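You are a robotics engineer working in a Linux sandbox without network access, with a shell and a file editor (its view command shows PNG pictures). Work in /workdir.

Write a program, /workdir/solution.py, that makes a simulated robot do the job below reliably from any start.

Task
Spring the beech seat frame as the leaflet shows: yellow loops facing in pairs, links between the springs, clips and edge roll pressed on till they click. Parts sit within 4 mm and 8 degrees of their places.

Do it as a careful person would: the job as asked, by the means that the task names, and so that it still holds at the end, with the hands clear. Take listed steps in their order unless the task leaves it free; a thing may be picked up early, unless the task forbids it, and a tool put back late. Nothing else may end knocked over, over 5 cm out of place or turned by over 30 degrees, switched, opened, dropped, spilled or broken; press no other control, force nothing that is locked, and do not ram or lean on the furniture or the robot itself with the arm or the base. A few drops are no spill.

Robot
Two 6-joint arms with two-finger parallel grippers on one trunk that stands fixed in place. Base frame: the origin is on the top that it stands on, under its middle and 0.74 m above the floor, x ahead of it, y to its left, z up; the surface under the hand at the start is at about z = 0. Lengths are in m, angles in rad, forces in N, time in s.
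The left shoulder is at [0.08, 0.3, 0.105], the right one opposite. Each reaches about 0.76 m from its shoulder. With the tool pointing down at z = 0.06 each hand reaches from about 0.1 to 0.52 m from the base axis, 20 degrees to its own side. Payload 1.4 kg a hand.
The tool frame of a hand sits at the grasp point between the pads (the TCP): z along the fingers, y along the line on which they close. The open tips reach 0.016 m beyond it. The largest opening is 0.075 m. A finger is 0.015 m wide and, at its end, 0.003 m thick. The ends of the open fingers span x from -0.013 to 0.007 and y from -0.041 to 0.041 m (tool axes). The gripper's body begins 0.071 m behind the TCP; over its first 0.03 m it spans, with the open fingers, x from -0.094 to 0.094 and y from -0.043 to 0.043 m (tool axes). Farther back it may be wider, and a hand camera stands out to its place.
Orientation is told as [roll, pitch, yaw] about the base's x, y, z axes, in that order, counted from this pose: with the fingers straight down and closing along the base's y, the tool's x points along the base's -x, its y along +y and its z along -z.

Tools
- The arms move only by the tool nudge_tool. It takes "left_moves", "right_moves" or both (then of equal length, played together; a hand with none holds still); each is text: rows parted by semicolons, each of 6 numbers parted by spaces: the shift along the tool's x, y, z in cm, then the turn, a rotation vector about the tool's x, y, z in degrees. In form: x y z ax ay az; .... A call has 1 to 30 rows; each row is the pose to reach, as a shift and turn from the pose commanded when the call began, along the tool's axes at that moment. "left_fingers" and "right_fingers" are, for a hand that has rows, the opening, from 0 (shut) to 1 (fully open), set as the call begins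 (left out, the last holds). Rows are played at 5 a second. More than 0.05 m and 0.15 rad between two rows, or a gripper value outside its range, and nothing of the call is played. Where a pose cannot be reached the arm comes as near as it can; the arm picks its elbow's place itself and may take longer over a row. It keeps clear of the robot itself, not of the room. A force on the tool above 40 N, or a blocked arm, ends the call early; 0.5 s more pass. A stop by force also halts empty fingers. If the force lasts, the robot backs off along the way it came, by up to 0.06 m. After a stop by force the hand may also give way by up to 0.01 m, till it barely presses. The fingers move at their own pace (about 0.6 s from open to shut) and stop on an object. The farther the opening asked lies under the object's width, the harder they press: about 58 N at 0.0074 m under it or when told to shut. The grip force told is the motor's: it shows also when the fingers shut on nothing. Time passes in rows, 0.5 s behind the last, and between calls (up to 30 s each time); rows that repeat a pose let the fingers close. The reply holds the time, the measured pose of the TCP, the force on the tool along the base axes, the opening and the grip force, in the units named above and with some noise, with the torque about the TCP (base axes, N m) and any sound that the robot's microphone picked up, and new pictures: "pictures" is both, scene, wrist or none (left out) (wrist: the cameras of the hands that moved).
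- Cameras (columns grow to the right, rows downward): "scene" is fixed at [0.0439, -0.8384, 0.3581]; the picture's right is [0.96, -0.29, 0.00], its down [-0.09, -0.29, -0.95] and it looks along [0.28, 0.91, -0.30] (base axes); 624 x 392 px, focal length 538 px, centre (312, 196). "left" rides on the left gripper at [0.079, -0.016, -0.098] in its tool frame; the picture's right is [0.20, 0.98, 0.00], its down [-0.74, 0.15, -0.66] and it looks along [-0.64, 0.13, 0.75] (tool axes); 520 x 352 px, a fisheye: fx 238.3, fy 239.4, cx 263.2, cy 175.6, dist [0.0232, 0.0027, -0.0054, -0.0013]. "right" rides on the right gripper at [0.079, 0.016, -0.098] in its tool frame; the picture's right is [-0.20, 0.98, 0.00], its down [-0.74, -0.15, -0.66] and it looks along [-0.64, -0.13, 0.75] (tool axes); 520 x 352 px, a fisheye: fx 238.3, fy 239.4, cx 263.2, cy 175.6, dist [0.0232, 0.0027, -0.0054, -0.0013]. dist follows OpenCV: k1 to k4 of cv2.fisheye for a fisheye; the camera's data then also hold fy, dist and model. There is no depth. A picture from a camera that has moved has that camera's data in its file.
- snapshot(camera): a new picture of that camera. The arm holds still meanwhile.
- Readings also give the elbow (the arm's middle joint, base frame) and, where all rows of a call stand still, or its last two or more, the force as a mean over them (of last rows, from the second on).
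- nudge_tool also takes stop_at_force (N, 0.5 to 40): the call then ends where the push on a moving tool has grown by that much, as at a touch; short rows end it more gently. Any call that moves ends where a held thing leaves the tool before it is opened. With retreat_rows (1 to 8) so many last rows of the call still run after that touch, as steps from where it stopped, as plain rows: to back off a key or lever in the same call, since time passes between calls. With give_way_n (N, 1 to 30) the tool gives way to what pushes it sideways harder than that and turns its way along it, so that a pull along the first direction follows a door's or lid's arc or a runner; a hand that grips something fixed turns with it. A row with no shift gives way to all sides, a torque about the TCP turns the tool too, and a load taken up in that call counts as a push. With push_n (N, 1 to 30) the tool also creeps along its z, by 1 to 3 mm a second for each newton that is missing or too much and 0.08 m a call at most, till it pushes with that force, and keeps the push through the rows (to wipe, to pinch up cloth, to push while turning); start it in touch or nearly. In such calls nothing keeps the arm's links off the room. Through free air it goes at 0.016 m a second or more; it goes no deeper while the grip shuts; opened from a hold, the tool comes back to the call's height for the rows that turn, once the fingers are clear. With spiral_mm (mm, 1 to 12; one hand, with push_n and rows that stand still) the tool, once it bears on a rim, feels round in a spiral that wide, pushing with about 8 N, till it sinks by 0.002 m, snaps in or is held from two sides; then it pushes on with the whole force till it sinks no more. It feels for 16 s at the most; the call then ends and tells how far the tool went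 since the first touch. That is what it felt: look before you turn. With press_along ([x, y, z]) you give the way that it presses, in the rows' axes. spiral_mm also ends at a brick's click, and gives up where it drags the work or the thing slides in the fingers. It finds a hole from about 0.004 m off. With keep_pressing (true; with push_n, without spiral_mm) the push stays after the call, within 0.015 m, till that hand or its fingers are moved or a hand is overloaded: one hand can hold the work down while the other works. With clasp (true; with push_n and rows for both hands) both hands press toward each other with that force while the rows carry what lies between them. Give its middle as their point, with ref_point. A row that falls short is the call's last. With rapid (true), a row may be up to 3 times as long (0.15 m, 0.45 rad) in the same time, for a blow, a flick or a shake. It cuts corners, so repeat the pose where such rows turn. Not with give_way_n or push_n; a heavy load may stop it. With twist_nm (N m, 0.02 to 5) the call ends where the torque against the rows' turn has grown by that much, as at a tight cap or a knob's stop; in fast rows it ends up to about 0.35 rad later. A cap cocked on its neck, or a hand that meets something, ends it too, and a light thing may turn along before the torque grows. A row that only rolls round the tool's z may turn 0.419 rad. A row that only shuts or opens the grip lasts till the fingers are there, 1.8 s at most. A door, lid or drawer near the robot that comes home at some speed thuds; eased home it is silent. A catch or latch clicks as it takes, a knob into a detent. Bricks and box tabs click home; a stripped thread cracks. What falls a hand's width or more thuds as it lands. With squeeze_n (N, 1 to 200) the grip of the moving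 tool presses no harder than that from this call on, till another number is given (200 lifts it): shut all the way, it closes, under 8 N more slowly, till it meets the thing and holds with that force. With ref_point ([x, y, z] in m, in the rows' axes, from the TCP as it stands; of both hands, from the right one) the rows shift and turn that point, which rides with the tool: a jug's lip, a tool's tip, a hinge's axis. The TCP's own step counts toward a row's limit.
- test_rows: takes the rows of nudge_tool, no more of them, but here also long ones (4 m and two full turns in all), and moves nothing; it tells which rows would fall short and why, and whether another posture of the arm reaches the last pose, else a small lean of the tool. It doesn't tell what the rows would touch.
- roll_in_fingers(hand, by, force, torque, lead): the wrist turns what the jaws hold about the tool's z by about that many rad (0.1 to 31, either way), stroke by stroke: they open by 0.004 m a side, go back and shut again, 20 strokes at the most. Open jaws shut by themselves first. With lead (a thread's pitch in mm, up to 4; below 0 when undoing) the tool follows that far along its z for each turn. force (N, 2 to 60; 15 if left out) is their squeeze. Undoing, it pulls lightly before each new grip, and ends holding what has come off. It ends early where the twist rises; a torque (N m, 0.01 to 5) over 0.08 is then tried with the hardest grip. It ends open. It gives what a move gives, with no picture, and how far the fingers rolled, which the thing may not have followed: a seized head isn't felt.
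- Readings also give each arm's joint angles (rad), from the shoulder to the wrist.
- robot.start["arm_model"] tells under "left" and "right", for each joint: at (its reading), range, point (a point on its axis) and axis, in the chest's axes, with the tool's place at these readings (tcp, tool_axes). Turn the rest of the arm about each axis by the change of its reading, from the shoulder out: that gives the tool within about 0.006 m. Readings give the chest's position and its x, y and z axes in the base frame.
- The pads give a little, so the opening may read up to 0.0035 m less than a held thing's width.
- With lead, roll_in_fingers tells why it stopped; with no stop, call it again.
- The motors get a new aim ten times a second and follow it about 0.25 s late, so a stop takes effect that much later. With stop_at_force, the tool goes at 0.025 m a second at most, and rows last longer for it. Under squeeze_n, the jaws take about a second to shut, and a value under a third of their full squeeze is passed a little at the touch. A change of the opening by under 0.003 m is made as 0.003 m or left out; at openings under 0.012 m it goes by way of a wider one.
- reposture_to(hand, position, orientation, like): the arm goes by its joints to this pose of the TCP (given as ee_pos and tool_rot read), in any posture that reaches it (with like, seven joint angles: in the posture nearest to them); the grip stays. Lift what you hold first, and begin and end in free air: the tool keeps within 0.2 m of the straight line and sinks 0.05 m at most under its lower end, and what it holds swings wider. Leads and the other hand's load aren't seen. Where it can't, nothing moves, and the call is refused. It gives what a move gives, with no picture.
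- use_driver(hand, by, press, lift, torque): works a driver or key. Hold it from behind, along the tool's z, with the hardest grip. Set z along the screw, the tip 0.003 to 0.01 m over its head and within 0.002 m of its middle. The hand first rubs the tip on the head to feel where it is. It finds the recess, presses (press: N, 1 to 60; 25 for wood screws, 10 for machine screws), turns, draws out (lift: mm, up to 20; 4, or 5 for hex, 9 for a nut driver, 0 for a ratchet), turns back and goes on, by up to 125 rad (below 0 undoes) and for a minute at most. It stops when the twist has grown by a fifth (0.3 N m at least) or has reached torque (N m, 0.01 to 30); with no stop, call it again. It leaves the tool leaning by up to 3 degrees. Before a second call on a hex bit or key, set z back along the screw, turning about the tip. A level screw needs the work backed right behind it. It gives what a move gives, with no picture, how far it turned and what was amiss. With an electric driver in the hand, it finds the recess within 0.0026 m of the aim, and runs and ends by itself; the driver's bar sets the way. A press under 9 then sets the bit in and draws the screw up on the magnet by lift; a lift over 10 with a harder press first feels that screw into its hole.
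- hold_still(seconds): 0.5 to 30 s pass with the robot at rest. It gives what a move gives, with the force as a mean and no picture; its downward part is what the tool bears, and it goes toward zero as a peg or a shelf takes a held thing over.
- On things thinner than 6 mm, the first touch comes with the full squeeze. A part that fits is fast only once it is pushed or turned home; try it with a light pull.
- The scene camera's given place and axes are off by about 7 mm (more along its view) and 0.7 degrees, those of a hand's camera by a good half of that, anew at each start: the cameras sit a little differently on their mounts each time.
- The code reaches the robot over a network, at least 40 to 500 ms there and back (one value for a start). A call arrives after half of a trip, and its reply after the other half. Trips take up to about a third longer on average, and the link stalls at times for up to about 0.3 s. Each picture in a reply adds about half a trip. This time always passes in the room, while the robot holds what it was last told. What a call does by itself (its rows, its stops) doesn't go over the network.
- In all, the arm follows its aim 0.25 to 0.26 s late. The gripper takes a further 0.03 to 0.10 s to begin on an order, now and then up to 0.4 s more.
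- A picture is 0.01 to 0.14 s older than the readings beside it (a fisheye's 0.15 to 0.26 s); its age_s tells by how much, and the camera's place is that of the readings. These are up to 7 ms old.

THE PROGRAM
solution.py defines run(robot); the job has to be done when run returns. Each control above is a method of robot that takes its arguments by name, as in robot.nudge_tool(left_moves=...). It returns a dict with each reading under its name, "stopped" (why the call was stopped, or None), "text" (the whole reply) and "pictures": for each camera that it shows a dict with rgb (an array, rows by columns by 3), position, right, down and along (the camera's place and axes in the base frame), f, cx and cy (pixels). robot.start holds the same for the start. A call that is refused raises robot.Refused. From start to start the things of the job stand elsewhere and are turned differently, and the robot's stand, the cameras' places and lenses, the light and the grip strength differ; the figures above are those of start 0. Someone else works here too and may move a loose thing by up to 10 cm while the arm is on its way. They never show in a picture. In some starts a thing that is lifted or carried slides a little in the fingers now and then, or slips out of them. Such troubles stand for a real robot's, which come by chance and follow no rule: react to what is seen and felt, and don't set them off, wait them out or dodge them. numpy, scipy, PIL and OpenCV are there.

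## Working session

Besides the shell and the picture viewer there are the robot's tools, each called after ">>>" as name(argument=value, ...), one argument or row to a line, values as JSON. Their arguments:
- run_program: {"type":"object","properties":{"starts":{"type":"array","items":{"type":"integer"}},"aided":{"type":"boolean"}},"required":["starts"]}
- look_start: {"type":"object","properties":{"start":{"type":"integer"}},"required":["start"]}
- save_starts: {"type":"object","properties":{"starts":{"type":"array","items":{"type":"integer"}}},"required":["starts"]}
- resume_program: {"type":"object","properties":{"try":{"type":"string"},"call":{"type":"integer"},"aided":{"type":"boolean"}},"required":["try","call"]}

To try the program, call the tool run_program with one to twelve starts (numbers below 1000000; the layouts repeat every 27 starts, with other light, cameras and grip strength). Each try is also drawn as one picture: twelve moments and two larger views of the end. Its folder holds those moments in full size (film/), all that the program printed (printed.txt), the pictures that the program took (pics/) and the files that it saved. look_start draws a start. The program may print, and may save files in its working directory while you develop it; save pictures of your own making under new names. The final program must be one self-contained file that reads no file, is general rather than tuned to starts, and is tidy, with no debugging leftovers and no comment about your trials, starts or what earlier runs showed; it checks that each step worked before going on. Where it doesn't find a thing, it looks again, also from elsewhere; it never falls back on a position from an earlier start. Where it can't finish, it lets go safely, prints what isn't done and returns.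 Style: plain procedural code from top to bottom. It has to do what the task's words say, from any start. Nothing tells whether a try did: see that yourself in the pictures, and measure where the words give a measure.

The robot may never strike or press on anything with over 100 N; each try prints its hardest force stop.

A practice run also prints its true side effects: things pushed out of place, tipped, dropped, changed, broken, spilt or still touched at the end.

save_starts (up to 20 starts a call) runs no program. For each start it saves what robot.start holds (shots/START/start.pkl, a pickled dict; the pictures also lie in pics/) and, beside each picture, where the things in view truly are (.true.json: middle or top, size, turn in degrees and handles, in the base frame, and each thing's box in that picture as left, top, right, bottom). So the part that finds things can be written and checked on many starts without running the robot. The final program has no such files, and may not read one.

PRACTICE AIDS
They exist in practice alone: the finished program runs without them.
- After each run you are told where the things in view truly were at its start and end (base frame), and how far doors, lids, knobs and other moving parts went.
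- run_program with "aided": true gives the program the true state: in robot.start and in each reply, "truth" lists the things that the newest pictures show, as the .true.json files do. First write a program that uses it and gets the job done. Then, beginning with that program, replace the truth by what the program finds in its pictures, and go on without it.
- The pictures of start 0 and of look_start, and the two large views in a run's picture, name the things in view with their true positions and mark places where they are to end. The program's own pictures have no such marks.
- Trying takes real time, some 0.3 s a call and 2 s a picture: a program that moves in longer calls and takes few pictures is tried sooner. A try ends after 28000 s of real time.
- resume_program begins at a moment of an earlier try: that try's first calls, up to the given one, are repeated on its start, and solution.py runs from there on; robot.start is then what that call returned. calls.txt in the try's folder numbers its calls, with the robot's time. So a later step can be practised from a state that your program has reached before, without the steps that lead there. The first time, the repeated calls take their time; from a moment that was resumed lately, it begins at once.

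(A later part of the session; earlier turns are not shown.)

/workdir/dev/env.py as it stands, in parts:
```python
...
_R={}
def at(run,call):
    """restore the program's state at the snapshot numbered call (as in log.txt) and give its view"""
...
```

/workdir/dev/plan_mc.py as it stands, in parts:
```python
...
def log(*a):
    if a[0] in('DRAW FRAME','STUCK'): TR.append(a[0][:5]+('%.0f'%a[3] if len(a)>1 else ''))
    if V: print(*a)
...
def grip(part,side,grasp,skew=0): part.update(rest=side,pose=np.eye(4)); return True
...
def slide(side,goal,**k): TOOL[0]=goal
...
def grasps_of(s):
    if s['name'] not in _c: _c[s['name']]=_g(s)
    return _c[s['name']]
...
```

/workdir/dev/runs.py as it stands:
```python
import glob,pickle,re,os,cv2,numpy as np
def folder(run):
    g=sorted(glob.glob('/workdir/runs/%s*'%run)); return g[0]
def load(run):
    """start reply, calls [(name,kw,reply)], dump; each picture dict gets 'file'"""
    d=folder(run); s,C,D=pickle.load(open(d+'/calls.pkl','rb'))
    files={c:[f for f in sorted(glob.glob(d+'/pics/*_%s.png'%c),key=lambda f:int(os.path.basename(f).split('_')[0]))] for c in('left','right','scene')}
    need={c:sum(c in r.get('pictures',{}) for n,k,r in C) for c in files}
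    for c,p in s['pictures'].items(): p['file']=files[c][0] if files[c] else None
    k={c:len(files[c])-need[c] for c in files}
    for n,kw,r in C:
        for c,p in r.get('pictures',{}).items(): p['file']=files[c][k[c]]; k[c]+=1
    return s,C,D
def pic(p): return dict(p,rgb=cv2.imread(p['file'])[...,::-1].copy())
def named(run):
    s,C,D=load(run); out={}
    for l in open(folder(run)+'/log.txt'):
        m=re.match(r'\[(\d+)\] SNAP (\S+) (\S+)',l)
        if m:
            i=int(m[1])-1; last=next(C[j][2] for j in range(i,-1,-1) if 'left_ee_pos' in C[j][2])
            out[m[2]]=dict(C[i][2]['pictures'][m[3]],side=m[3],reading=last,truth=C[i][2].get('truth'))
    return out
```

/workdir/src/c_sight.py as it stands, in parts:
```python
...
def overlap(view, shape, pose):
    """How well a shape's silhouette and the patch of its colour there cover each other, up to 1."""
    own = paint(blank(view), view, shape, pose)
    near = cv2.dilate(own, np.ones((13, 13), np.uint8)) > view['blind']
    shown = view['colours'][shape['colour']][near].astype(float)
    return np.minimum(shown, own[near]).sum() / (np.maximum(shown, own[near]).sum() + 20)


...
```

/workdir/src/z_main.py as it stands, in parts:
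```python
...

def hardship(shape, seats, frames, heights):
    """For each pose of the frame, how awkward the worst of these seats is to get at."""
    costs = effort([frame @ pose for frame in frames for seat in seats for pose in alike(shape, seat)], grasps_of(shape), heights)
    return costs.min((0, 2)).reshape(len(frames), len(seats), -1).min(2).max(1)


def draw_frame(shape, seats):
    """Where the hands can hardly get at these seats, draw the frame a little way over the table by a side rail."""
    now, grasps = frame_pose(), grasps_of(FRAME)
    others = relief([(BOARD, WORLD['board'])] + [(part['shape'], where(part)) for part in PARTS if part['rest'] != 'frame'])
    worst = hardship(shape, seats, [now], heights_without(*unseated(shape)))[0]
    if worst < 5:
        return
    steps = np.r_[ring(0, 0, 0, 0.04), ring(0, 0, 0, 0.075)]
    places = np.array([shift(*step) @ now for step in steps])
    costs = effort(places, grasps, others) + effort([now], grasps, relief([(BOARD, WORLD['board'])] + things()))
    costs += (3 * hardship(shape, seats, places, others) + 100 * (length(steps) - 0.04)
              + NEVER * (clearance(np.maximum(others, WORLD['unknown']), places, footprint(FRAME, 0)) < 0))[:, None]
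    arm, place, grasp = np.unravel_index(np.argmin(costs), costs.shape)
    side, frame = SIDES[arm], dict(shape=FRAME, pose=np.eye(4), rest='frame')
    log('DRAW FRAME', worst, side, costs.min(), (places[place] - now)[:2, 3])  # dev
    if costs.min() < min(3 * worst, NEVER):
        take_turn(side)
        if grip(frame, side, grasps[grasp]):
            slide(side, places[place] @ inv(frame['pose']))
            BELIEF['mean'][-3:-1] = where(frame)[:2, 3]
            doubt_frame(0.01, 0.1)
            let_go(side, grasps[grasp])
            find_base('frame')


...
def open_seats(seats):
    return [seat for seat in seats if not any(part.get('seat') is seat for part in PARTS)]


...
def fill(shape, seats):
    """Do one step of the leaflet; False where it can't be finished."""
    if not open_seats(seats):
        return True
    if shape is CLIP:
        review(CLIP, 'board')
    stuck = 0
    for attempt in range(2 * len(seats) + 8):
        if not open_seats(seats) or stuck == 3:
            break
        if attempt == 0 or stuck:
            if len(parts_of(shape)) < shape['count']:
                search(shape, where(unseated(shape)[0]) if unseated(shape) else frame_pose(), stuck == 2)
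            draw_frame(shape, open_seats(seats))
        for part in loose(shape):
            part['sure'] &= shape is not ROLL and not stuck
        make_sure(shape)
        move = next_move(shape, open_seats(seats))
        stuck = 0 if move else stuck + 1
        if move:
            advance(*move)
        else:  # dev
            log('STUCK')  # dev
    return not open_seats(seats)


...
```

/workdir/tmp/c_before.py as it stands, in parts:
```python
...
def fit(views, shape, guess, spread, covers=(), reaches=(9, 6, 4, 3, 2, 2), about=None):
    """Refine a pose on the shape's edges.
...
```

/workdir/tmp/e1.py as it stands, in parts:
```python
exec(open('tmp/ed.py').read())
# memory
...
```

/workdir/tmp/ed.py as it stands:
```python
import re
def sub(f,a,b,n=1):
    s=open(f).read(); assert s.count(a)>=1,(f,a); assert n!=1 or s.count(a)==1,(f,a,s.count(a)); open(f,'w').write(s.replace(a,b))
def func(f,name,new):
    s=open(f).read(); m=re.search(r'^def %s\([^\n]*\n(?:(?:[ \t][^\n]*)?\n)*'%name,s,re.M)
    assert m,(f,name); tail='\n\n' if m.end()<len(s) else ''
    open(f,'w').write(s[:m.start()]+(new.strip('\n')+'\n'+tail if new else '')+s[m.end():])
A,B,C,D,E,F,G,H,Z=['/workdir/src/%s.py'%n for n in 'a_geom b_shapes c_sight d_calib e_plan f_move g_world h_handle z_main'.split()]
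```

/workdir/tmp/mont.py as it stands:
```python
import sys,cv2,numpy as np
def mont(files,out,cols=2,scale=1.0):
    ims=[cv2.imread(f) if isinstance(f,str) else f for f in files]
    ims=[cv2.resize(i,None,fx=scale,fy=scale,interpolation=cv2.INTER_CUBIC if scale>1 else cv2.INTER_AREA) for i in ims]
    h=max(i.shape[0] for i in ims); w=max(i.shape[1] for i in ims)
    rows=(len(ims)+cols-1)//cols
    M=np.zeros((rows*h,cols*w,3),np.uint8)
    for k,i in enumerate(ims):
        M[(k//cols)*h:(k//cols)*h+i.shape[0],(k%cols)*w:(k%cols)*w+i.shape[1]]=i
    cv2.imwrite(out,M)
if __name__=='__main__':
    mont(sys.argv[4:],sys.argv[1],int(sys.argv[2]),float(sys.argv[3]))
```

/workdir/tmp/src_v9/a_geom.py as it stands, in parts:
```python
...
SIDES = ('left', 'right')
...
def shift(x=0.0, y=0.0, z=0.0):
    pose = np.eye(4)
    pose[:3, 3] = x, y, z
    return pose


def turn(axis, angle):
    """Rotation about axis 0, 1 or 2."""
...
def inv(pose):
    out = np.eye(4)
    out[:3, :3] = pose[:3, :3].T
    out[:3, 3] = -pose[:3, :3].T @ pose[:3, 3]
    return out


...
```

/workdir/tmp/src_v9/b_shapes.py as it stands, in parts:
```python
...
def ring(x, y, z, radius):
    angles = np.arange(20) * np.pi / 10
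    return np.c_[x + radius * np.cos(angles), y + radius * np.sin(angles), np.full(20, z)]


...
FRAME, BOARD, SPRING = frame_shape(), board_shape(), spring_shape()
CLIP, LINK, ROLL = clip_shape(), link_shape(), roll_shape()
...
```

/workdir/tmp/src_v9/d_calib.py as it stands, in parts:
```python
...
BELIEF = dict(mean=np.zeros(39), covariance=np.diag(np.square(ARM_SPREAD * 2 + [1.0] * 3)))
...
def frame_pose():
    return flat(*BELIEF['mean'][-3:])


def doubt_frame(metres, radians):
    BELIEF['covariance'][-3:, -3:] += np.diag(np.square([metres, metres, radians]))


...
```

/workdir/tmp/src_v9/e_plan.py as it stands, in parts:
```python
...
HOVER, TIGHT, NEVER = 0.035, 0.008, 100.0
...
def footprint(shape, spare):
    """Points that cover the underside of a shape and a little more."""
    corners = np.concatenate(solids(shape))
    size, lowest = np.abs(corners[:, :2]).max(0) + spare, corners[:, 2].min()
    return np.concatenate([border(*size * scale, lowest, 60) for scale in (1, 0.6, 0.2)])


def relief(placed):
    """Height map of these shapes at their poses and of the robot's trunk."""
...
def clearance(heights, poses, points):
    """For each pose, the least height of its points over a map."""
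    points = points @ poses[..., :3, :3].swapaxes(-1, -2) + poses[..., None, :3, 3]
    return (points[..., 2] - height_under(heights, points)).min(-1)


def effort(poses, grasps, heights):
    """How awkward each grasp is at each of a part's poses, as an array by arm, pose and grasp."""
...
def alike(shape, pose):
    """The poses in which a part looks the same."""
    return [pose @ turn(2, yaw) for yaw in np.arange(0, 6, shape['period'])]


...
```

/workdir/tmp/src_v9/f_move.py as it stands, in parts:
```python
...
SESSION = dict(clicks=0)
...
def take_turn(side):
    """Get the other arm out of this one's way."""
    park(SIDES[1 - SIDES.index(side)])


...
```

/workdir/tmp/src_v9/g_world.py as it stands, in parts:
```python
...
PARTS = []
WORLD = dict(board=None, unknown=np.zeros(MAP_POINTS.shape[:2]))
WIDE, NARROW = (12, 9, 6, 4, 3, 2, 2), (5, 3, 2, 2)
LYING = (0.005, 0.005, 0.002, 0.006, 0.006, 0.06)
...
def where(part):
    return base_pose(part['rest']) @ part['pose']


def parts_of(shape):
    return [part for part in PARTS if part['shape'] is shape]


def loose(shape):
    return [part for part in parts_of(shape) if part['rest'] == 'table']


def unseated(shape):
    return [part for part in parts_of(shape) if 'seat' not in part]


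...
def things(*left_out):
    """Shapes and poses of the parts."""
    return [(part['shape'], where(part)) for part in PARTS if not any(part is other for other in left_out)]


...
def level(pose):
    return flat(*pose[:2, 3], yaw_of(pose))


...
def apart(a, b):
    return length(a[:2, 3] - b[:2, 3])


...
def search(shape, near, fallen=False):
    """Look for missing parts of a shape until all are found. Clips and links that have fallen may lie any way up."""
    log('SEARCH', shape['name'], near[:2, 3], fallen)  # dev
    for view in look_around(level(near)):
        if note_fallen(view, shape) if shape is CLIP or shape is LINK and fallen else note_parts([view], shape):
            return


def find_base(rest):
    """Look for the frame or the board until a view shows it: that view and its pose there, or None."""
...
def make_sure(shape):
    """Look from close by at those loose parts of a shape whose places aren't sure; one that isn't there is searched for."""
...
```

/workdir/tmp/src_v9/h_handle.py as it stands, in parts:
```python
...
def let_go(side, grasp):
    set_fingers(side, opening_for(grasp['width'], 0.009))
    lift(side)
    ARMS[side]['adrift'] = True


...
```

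View /workdir/tmp/m.png

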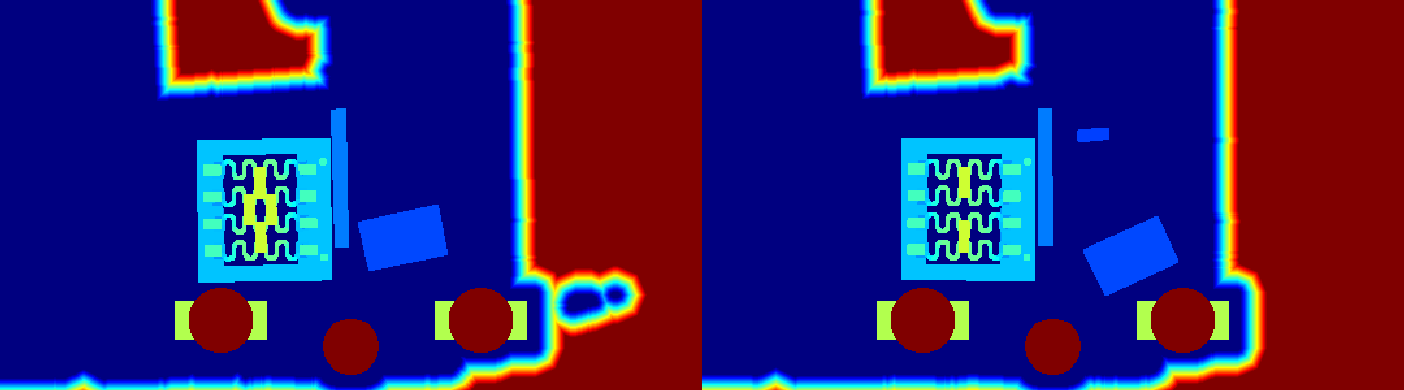

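```bash
cd /workdir && python3 - <<'E'
exec(open('tmp/ed.py').read())
func(Z,'hardship','''def hardship(shape, seats, frame):
    """With the frame at this pose, how awkward the worst of these seats is to get at; NEVER where no loose part can be taken."""
    parts, places = loose(shape), [frame @ pose for seat in seats for pose in alike(shape, seat)]
    others = [(part['shape'], where(part)) for part in PARTS if part['rest'] != 'frame' and part['shape'] is not shape]
    heights = relief([(FRAME, frame), (BOARD, WORLD['board'])] + others)
    costs = effort(places + [where(part) for part in parts], grasps_of(shape), heights).min((0, 2))
    return costs[:len(places)].reshape(len(seats), -1).min(1).max() + NEVER * (min(costs[len(places):], default=0) > NEVER)
''')
func(Z,'draw_frame','''def draw_frame(shape, seats):
    """Where the hands can hardly get at these seats or their parts, draw the frame a little way over the table by a side rail."""
    now, grasps = frame_pose(), grasps_of(FRAME)
    worst = hardship(shape, seats, now)
    if worst < 5:
        return
    others = relief([(BOARD, WORLD['board'])] + [(part['shape'], where(part)) for part in PARTS if part['rest'] != 'frame'])
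    places = [shift(*step) @ now for reach in (0.04, 0.075) for step in ring(0, 0, 0, reach)]
    extras = [3 * hardship(shape, seats, place) + 100 * (apart(place, now) - 0.04)
              if clearance(np.maximum(others, WORLD['unknown']), place, footprint(FRAME, 0)) >= 0 else NEVER for place in places]
    costs = effort(places, grasps, others) + effort([now], grasps, relief([(BOARD, WORLD['board'])] + things())) + np.c_[extras]
    arm, place, grasp = np.unravel_index(np.argmin(costs), costs.shape)
    side, frame = SIDES[arm], dict(shape=FRAME, pose=np.eye(4), rest='frame')
    log('DRAW FRAME', worst, side, costs.min(), (places[place] - now)[:2, 3])  # dev
    if costs.min() < min(3 * worst, NEVER):
        take_turn(side)
        if grip(frame, side, grasps[grasp]):
            slide(side, places[place] @ inv(frame['pose']))
            BELIEF['mean'][-3:-1] = where(frame)[:2, 3]
            doubt_frame(0.01, 0.1)
            let_go(side, grasps[grasp])
            find_base('frame')
''')
sub(Z,"""        if attempt == 0 or stuck:
            if len(parts_of(shape)) < shape['count']:
                search(shape, where(unseated(shape)[0]) if unseated(shape) else frame_pose(), stuck == 2)
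            draw_frame(shape, open_seats(seats))
        for part in loose(shape):
            part['sure'] &= shape is not ROLL and not stuck
        make_sure(shape)
""","""        if (attempt == 0 or stuck) and len(parts_of(shape)) < shape['count']:
            search(shape, where(unseated(shape)[0]) if unseated(shape) else frame_pose(), stuck == 2)
        for part in loose(shape):
            part['sure'] &= shape is not ROLL and not stuck
        make_sure(shape)
        if attempt == 0 or stuck:
            draw_frame(shape, open_seats(seats))
""")
E
export OMP_NUM_THREADS=1; python3 dev/plan_mc.py 55,82,90,144 0 & python3 dev/plan_mc.py 6,60,141,195 0; wait; grep -n "def " tmp/src_v7/e_plan.py tmp/src_v7/z_main.py | cut -d: -f3- | tr '\n' ' '; echo; sed -n '/def turning_grasps/,/^$/p' tmp/src_v7/*.py; grep -h "FALLEN link" runs/03[012]*/log.txt | cut -c1-120
```

```text
55 L1 028_82 - ok s s s~ s s~ s c c c c c c c c l~ l l l~ l l DRAW -0 e 22s
6 L6 028_60 roll(31,30) ok s s s s c~7 c c c c c c c c l l l~ l l~ l DRAW 2 e 23s
82 L1 028_82 - ok s s s~ s s~ s c c c c c c c c l~ l l l~ l l DRAW 0 e 22s
60 L6 028_60 roll(90,-4) ok s s s s c7 c c c c c c c l l l~ l l~ l DRAW 2 e~ e 21s
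90 L9 037_90 board(-27,-86) ok s s s s c c c c c c c c l l l l DRAW 3 e 18s
141 L6 028_60 - ok s s s s c~7 c c c c c c c c l l l~ l l~ l DRAW 2 e 25s
144 L9 028_63 roll(-69,-7) ok s s s s c c c c c c c c l l l l e13 17s
195 L6 028_60 board(44,-60) ok s s s s c~11 c c c c c c c c l l l~ l l~ l DRAW 3 e 25s
def opening_for(width, play=0.014): def finger_points(width): def grasps_of(shape): def turning_grasps(shape): def to_cells(points): def solids(shape): def footprint(shape, spare): def relief(things): def height_under(heights, points): def clearance(heights, poses, points): def effort(poses, grasps, heights): def alike(shape, pose): def free_places(shape, heights): def board_places(lying, heights): def stops_for(part, heights): def route(part, heights, seat, stops=()): def next_move(shape, seats): def shun(part, side, grasp): def set_down(part, grasp, rest, pose): def put_aside(part, grasp): def hardship(shape, seats, frames, heights): def draw_frame(shape, seats): def advance(part, seat, way): def open_seats(seats): def review(shape, rest): def pressed_parts(): def press_again(): def fill(shape, seats): def run(robot): 
def turning_grasps(shape):
    """Ways to hold a clip or link by its ends from any side, the fingers' ends at its middle, so that it can be rolled upright."""
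    (place, width, penalty), middle = shape['grips'][1], shift(*shape['pieces'][0].mean(0))
    return [dict(tool=middle @ place @ turn(2, half) @ turn(1, lean) @ TOOL_DOWN @ shift(-0.0014, 0, -0.0155), width=width,
                 penalty=penalty + 3) for half in (0, np.pi) for lean in np.radians(np.arange(-180, 180, 5))]

[173] FALLEN link 0.94 0.93 [ 0.4251 -0.1605  0.    ] [0. 0. 1.] 1.11
[194] FALLEN link 0.89 0.91 [ 0.5584 -0.1994  0.    ] [0. 0. 1.] 3.0
[219] FALLEN link 0.9 0.91 [ 0.4511 -0.2096  0.    ] [0. 0. 1.] 0.96
[240] FALLEN link 0.93 0.92 [ 0.4922 -0.0877  0.    ] [0. 0. 1.] 1.69
[266] FALLEN link 0.87 0.89 [ 0.1627 -0.186   0.    ] [0. 0. 1.] 1.14
[212] FALLEN link 0.95 0.91 [ 0.3729 -0.1342  0.    ] [0. 0. 1.] 2.06
[230] FALLEN link 0.95 0.92 [ 0.3792 -0.2409  0.    ] [0. 0. 1.] 1.09
[226] FALLEN link 0.93 0.85 [ 0.3759 -0.3682  0.    ] [0. 0. 1.] 2.01
[245] FALLEN link 0.95 0.95 [ 0.446  -0.2479  0.    ] [0. 0. 1.] 1.79
[237] FALLEN link 0.95 0.92 [ 0.3604 -0.3033  0.    ] [0. 0. 1.] 2.7
[256] FALLEN link 0.96 0.87 [ 0.4799 -0.287   0.    ] [0. 0. 1.] 1.95
[207] FALLEN link 0.95 0.95 [ 0.4137 -0.2393  0.    ] [0. 0. 1.] 2.18
[236] FALLEN link 0.93 0.46 [ 0.6144 -0.2049  0.    ] [0. 0. 1.] 2.46
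[244] FALLEN link 0.93 0.95 [ 0.6136 -0.2073  0.    ] [0. 0. 1.] 2.46
[234] FALLEN link 0.95 0.95 [ 0.4021 -0.2833  0.    ] [0. 0. 1.] 1.13
[253] FALLEN link 0.93 0.86 [ 0.3838 -0.4211  0.    ] [0. 0. 1.] 1.88
[185] FALLEN link 0.93 0.95 [ 0.4018 -0.6381  0.    ] [0. 0. 1.] 1.77
[221] FALLEN link 0.95 0.94 [ 0.4065 -0.4856  0.    ] [0. 0. 1.] 1.02
```

```bash
cd /workdir && python3 - <<'E'
exec(open('tmp/ed.py').read())
sub(Z,"""    others = [(part['shape'], where(part)) for part in PARTS if part['rest'] != 'frame' and part['shape'] is not shape]
""","""    others = [(part['shape'], frame @ part['pose'] if part['rest'] == 'frame' else where(part))
              for part in PARTS if 'seat' in part or part['shape'] is not shape]
""")
E
for r in runs/032_start*; do echo "== $r"; awk '/FALLEN clip/{f=1} f&&/===== link/{exit} f' $r/log.txt | grep -v "learn\|swing\|relocate\|track board" | cut -c1-135 | head -14; done 2>&1 | head -120
```

```text
== runs/032_start0
[137] FALLEN clip 0.84 0.87 [ 0.3644 -0.2509  0.012 ] [ 0.  0. -1.] 2.92
[137] ===== clip right cost 0.1 True width 0.016 lean 5 at [ 0. -0.] [ 0.309 -0.293  3.132] [-0.093   0.1103] 
[141] GRIP clip right off [-0.2 -0.4  0.9 -2.1  0.2  0.2] width 0.015
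[144] held (0.86, 24, [-0.4, 0.1, 0.0, -0.9, 2.6, 0.1])
[144] ALIGN depth -34.8 [-0.5  0.8 48.8 -4.  -0.3 -6.6] [0. 0.]
[146] held (1.0, 26, [-0.4, 0.1, 0.2, -0.4, 7.6, 0.5])
[146] ALIGN depth 8.8 [ 0.4  0.6  5.2 -1.1 -2.  -0.5] [0. 0.]
[148] TEXT ['heard: snap'] None
[148] PRESS 22 [-1.69, -1.79, 19.43] z 51.4
[149] EASED [2.7, 3.0, 3.8] z 52.3
[155]   sure link [ 0.551 -0.205  3.052] 12 0.8 0.94
[155]   sure link [ 0.376 -0.212  2.075] 8 0.76 0.92
[155]   sure link [ 0.42  -0.166 -1.777] 6 0.62 0.97
[155]   sure link [ 0.477 -0.173 -1.342] 9 0.58 0.95
== runs/032_start1
[174] FALLEN clip 0.88 0.85 [ 0.2161 -0.0657  0.034 ] [0. 0. 1.] 0.22
[174] ===== clip left cost 0.0 True width 0.016 lean -0 at [ 0. -0.] [ 0.216 -0.066  0.22 ] [-0.093  -0.1103] 
[179] track clip 0.92 48 1
[181] GRIP clip left off [-0.9 -0.6  1.8  4.3  0.4  3.7] width 0.0148
[184] held (1.0, 27, [-0.4, 0.0, 0.1, 0.2, 1.3, 0.3])
[184] ALIGN depth -32.2 [-1.2 -1.2 46.2 -1.5 -3.3 -1.4] [0. 0.]
[186] held (1.0, 26, [-0.3, 0.1, 0.1, -0.1, 6.7, 0.2])
[186] ALIGN depth -0.3 [  0.1  -2.7  14.3 -15.    3.3   3.8] [0. 0.]
[188] held (1.0, 26, [-0.3, 0.0, 0.0, -0.4, 4.7, 0.2])
[188] ALIGN depth -0.2 [ -1.2   0.   14.2 -13.    9.2   3.6] [-1.7 -0.1]
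[190] held (0.96, 24, [-0.4, 0.1, 0.1, -0.0, 4.5, 0.1])
[190] ALIGN depth 9.2 [-0.3  0.4  4.8  1.5 -0.4  6.3] [-1.7  0.6]
[192] TEXT ['heard: snap'] None
[192] PRESS 22 [-0.66, 0.71, 19.89] z 51.5
== runs/032_start12
[165] FALLEN clip 0.86 0.82 [ 0.2357 -0.11    0.032 ] [ 0.  0. -1.] 2.58
[165] ===== clip left cost 0.4 True width 0.016 lean 15 at [-0.  0.] [ 0.287 -0.134 -0.496] [-0.093   0.1103] 
[172] GRIP clip left off [-0.2 -0.3 -0.7  0.9  1.7  0.4] width 0.0149
[175] held (0.84, 32, [1.6, -0.1, 0.3, -0.8, 13.2, -0.1]) (1.0, 37, [1.1, 0.0, 1.3, -4.8, 63.5, 0.3])
[175] ALIGN depth -29.4 [-3.9 -0.1 43.4  0.9 17.3  0.3] [0. 0.]
[177] held (0.66, 25, [1.9, -0.1, 0.4, -1.0, 6.9, 0.2])
[177] ALIGN depth -0.8 [  0.7   0.7  14.8  -0.8 -24.1  -2.2] [0. 0.]
[179] held (0.87, 27, [1.6, -0.1, 0.3, 0.1, 6.6, 0.4])
[179] ALIGN depth 7.5 [-0.7 -0.2  6.5  1.1 -2.  -2.5] [-0.3 -0.5]
[181] TEXT ['heard: snap'] None
[181] PRESS 22 [-1.08, 0.11, 19.72] z 49.7
[182] EASED [0.6, -1.1, 4.0] z 53.1
[189]   sure link [ 0.377 -0.24  -2.048] 0 0.98 1.0
[189]   sure link [ 0.387 -0.149  2.039] 2 0.86 1.0
== runs/032_start26
[135] FALLEN clip 0.85 0.79 [ 0.2573 -0.2896  0.02  ] [0. 0. 1.] 0.67
[135] ===== clip left cost 2.7 True width 0.032 lean 35 at [-0. -0.] [ 0.222 -0.256 -2.791] [-0.093   0.1103] 
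[141] GRIP clip left off [ 3.8  0.5  2.9 -0.4  8.3 -0.9] width 0.0306
[144] held (0.84, 57, [-0.4, 0.0, 0.0, -0.9, 11.1, 0.5])
[144] ALIGN depth -35.8 [  0.7   3.4  49.8 -13.7  13.2   1. ] [0. 0.]
[146] held (0.89, 41, [-0.6, 0.0, 0.0, -0.2, 7.7, 0.2])
[146] ALIGN depth 6.2 [-0.3 -0.   7.9  2.9  7.1 -1.2] [0. 0.]
[148] TEXT ['heard: snap'] None
[148] PRESS 22 [0.99, -0.13, 21.79] z 54.7
[149] EASED [2.5, -2.3, 2.9] z 56.2
[151] ===== clip right cost 0.7 True width 0.016 lean -10 at [ 0. -0.] [ 0.253 -0.341 -2.786] [-0.093  -0.1103] 
[158] GRIP clip right off [ 0.   0.4  0.3 -1.  -5.  -1. ] width 0.015
[160] DROPTEST clip [ 0.2533 -0.3382  0.0824]
[162] PLACING FAILED
== runs/032_start3
[188] FALLEN clip 0.86 0.54 [ 0.1939 -0.4268  0.0279] [0. 1. 0.] 2.74
[194] FALLEN clip 0.78 0.87 [ 0.1982 -0.4212  0.02  ] [0. 0. 1.] 2.8
[194] ===== clip right cost 0.3 True width 0.016 lean -10 at [-0.  0.] [ 0.215 -0.378 -0.373] [-0.093  -0.1103] 
[198] GRIP clip right off [ 0.2 -0.3 -0.5 -2.2 -1.9 -1.1] width 0.0151
[202] held (0.93, 26, [-1.5, 0.1, -0.0, -0.3, -3.0, 0.6])
[202] ALIGN depth -30.5 [ 3.7 -0.6 44.5  3.8 -4.3 -0.7] [0. 0.]
[204] held (0.93, 25, [-1.6, 0.1, -0.1, -0.4, -3.5, 0.5])
[204] ALIGN depth 0.3 [  2.   -2.4  13.7 -15.7   5.5   0.9] [0. 0.]
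[206] held (0.92, 23, [-1.6, 0.2, 0.0, -0.3, 0.3, 0.5])
[206] ALIGN depth 9.3 [0.8 0.3 4.7 0.6 1.2 0.3] [ 1.2 -1.4]
[208] TEXT ['heard: snap'] None
[208] PRESS 22 [-0.39, -2.34, 19.42] z 46.4
[209] EASED [1.4, 0.9, 4.2] z 50.4
[216]   sure link [ 0.483 -0.288  1.948] 3 1.0 1.0
== runs/032_start4
[164] FALLEN clip 0.87 0.9 [ 0.2634 -0.267   0.034 ] [0. 0. 1.] 0.34
[164] ===== clip right cost 0.1 True width 0.016 lean 5 at [ 0. -0.] [ 0.275 -0.311 -2.806] [-0.093  -0.1103] 
[168] GRIP clip right off [-0.2 -1.   0.3  0.6 -3.4  1.4] width 0.0148
[171] held (0.63, 19, [-1.2, 0.2, 0.0, -0.5, 5.1, 0.6]) (0.86, 25, [-1.6, 0.2, 0.5, -2.0, 22.5, 1.5])
[171] ALIGN depth -30.8 [ 1.4 -0.2 44.8  0.6 -9.8  4.1] [0. 0.]
[173] held (1.0, 25, [-1.2, 0.2, -0.2, -0.4, -2.1, 0.7])
[173] ALIGN depth 7.4 [ 0.1 -0.4  6.6  1.1  7.4  6.9] [0. 0.]
[175] TEXT ['heard: snap'] None
[175] PRESS 22 [0.66, 1.34, 20.31] z 48.8
[176] EASED [4.3, 6.9, 5.4] z 51.5
[182]   sure link [ 0.394 -0.353  1.016] 3 1.0 1.0
[182]   sure link [ 0.411 -0.24  -0.949] 1 0.99 1.0
[184]   sure link [ 0.542 -0.286  1.8  ] 4 0.98 0.98
[184]   sure link [ 0.41  -0.24   2.194] 0 0.75 0.81
== runs/032_start8
[192] FALLEN clip 0.7 0.56 [ 0.2241 -0.2797  0.034 ] [0. 0. 1.] 0.34
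[192] ===== clip right cost 0.6 True width 0.016 lean -10 at [ 0. -0.] [ 0.228 -0.384  2.68 ] [-0.093  -0.1103] 
[196] GRIP clip right off [-1.1  0.2  0.2  0.8  0.1  0.7] width 0.0149
[200] held (0.77, 20, [-0.0, 0.1, 0.0, 0.1, -2.1, -0.2])
[200] ALIGN depth -32.2 [ 1.4 -3.9 46.2 -6.3  2.2 -1.7] [0. 0.]
[202] held (0.88, 21, [-0.5, -0.1, 0.0, 0.6, 0.3, -0.1])
[202] ALIGN depth -0.6 [  1.4  -2.7  14.6  10.8 -12.4  -1.3] [0. 0.]
[204] held (0.78, 18, [-0.5, -0.1, 0.0, 0.1, 1.8, -0.1])
[204] ALIGN depth 6.5 [ 0.2 -0.3  7.5  3.1 -1.7 -1.3] [-1.   1.5]
[206] TEXT ['heard: snap'] None
[206] PRESS 22 [-0.14, 0.27, 20.47] z 48.4
[207] EASED [0.8, -0.3, 1.9] z 51.7
[214]   sure link [ 0.402 -0.29   1.181] 2 0.99 1.0
[214]   sure link [ 0.451 -0.306 -1.699] 3 0.89 0.96
== runs/032_start9
[146] FALLEN clip 0.63 0.91 [ 0.1931 -0.4092  0.0079] [0. 1. 0.] 1.67
[146] ===== clip right cost 0.0 True width 0.016 lean -0 at [ 0. -0.] [ 0.256 -0.518  2.672] [-0.093   0.1103] 
[150] GRIP clip right off [ 0.2 -0.  -0.1  0.9  0.6 -1.6] width 0.0148
[153] held (1.0, 28, [0.3, 0.2, 0.2, -0.9, 5.8, 0.3])
[153] ALIGN depth -32.7 [ 0.1 -0.6 46.7 -1.6 -4.2 -2.4] [0. 0.]
[155] held (0.96, 24, [0.2, 0.0, 0.2, -0.3, 6.5, 0.4])
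[155] ALIGN depth 7.9 [-0.5 -0.4  6.1 -1.8  1.4 -0.7] [0. 0.]
[157] TEXT ['heard: snap'] None
[157] PRESS 22 [2.57, -0.05, 20.63] z 50.0
[158] EASED [-1.1, 0.7, 3.0] z 50.4
[164]   sure link [ 0.479 -0.488 -1.484] 7 1.0 1.0
[164]   sure link [ 0.554 -0.51  -1.037] 7 0.91 0.98
[164]   sure link [ 0.402 -0.488  1.082] 7 0.84 0.84
[164]   sure link [ 0.4   -0.635 -1.389] 7 0.77 0.77
```

```bash
cd /workdir && python3 - <<'E'
exec(open('tmp/ed.py').read())
sub(Z,"""    take_turn(side)
    if not grip(part, side, grasp, way['skew']):""","""    assert SESSION['reply']['time'] < 2500  # dev
    take_turn(side)
    if not grip(part, side, grasp, way['skew']):""")
E
cat > tmp/y1.py <<'E'
exec(open('/workdir/dev/env.py').read())
import re
log=lambda *a:None
def shares(v,pose):
    out=[]
    for lying in LINK['lies']:
        best=None
        for flip in ((0,np.pi) if lying is LINK['lies'][1] else (0,)):
            f=fit([v],lying,level(pose)@turn(2,flip),LYING,reaches=WIDE[1:]); s=(f['share']+overlap(v,lying,f['pose']))/2
            if best is None or s>best[0]: best=(s,f['share'])
        out.append(best)
    return np.array(out)
for run in sys.argv[1:]:
    t=open(runs.folder(run)+'/log.txt').read()
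    for c,sh in re.findall(r'\[(\d+)\] track link (\S+)',t):
        if float(sh)<0.45: continue
        v=at(run,int(c)); p=min(loose(LINK),key=lambda p:apart(p['pose'],v['tool']))
        S=shares(v,p['pose']); print(run,c,sh,S[:,0],S[:,1],'%.2f'%(S[1:,0].max()-S[0,0]),flush=True)
    _R.clear()
E
export OMP_NUM_THREADS=1; python3 tmp/y1.py $(ls runs | grep -E "^(038|033|029)" | grep -v "start78\|start104") > tmp/o1.txt 2>&1 & python3 tmp/y1.py $(ls runs | grep -E "^(037|028|027)") > tmp/o2.txt 2>&1; wait; cat tmp/o1.txt tmp/o2.txt | wc -l; cat tmp/o1.txt tmp/o2.txt | awk '{print $NF, $0}' | sort -rn | head -14 | cut -d' ' -f2-; cat tmp/o1.txt tmp/o2.txt | awk '{print $3}' | sort -n | awk '{a[NR]=$1} END{print a[1],a[int(NR*.02)],a[int(NR*.05)],a[int(NR*.1)],a[int(NR*.5)]}'
```

```text
343
038_start101 290 0.73 [0.81 0.62 0.95] [0.73 0.45 0.98] 0.15
038_start101 308 0.77 [0.81 0.61 0.95] [0.72 0.45 0.98] 0.14
038_start101 299 0.6 [0.75 0.59 0.81] [0.58 0.43 0.67] 0.06
038_start105 328 0.83 [0.88 0.67 0.9 ] [0.83 0.57 0.88] 0.02
037_start85 354 0.87 [0.89 0.64 0.9 ] [0.82 0.51 0.86] 0.02
029_start67 412 0.86 [0.91 0.66 0.93] [0.86 0.53 0.91] 0.02
033_start40 334 0.92 [0.93 0.65 0.94] [0.91 0.53 0.95] 0.01
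029_start64 285 0.85 [0.9  0.66 0.9 ] [0.84 0.53 0.88] 0.01
038_start96 348 0.91 [0.94 0.67 0.94] [0.93 0.55 0.95] 0.00
028_start55 376 0.9 [0.91 0.65 0.92] [0.89 0.52 0.91] 0.00
027_start28 366 0.87 [0.9  0.67 0.9 ] [0.85 0.56 0.89] 0.00
037_start88 352 0.92 [0.94 0.66 0.92] [0.92 0.53 0.92] -0.01
028_start53 313 0.83 [0.88 0.6  0.87] [0.82 0.41 0.83] -0.01
028_start43 326 0.95 [0.94 0.7  0.92] [0.92 0.6  0.91] -0.01
0.6 0.8 0.87 0.9 0.97
```

```bash
cd /workdir && wc -l src/*.py && ls tmp | head -100
```

```text
78: OOM kill in the sandbox (12 procs x ~330 MB) while dumping calls.pkl -> keep memory low
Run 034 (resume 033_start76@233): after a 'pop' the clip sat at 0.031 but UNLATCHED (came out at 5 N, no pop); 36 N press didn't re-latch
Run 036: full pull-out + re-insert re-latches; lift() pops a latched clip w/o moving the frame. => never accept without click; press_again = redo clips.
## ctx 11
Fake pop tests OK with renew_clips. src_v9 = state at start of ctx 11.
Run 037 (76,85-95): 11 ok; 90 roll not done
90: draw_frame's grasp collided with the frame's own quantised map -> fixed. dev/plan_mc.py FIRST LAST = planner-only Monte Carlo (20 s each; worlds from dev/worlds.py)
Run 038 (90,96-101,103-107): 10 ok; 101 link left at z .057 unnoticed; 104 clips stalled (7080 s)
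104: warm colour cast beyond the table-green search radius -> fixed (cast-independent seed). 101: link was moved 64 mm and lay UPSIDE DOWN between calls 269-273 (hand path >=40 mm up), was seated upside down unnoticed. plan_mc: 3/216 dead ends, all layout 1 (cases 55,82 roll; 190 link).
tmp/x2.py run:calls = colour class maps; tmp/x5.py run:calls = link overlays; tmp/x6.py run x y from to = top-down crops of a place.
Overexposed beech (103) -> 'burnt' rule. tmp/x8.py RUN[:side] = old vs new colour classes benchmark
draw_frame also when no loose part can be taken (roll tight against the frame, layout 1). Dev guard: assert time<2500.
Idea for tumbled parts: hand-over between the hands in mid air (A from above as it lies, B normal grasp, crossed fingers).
  124 src/a_geom.py
  149 src/b_shapes.py
  243 src/c_sight.py
   78 src/d_calib.py
   95 src/e_plan.py
  197 src/f_move.py
  363 src/g_world.py
  165 src/h_handle.py
  227 src/z_main.py
 1641 total
012_start0.cal
012_start11.cal
012_start2.cal
012_start4.cal
S.pkl
__pycache__
a.py
a.txt
acc.py
b1.py
ba.py
ba2.py
c_before.py
col.py
collect.py
dl.sh
dry.py
e1.py
e2.py
e3.py
e4.py
e5.py
e7.py
e7b.py
e7c.py
ed.py
exp_dither.py
f1.py
f2.py
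f3.py
f4.py
f5.py
f6.py
f7.py
f8.py
fakeA.txt
fakeB.txt
fakeall.sh
final.py
framefits.pkl
frameviews.pkl
g0.py
g1.py
gridv.py
hd.py
hues.pkl
j1.py
j2.py
j3.py
k1.py
k1a.pkl
k1b.pkl
k2.py
k3.py
lay.py
lay2.py
lg.sh
m.png
m1.py
m190.png
m2.py
m3.py
m55.png
mc
mc.py
mont.py
mot0.py
o.txt
o1.txt
o2.txt
p1.py
p2.py
p3.py
p4.py
p5.py
pp.py
q1.py
q2.py
q3.py
q4.py
q5.npy
q5.py
q6.py
r028.pkl
r029.pkl
r1.py
r2.py
r2b.py
r3.py
r4.py
s1.py
s2.py
s3.py
sc.py
sh.py
sp.py
src_v1
src_v2
src_v3
src_v4
```

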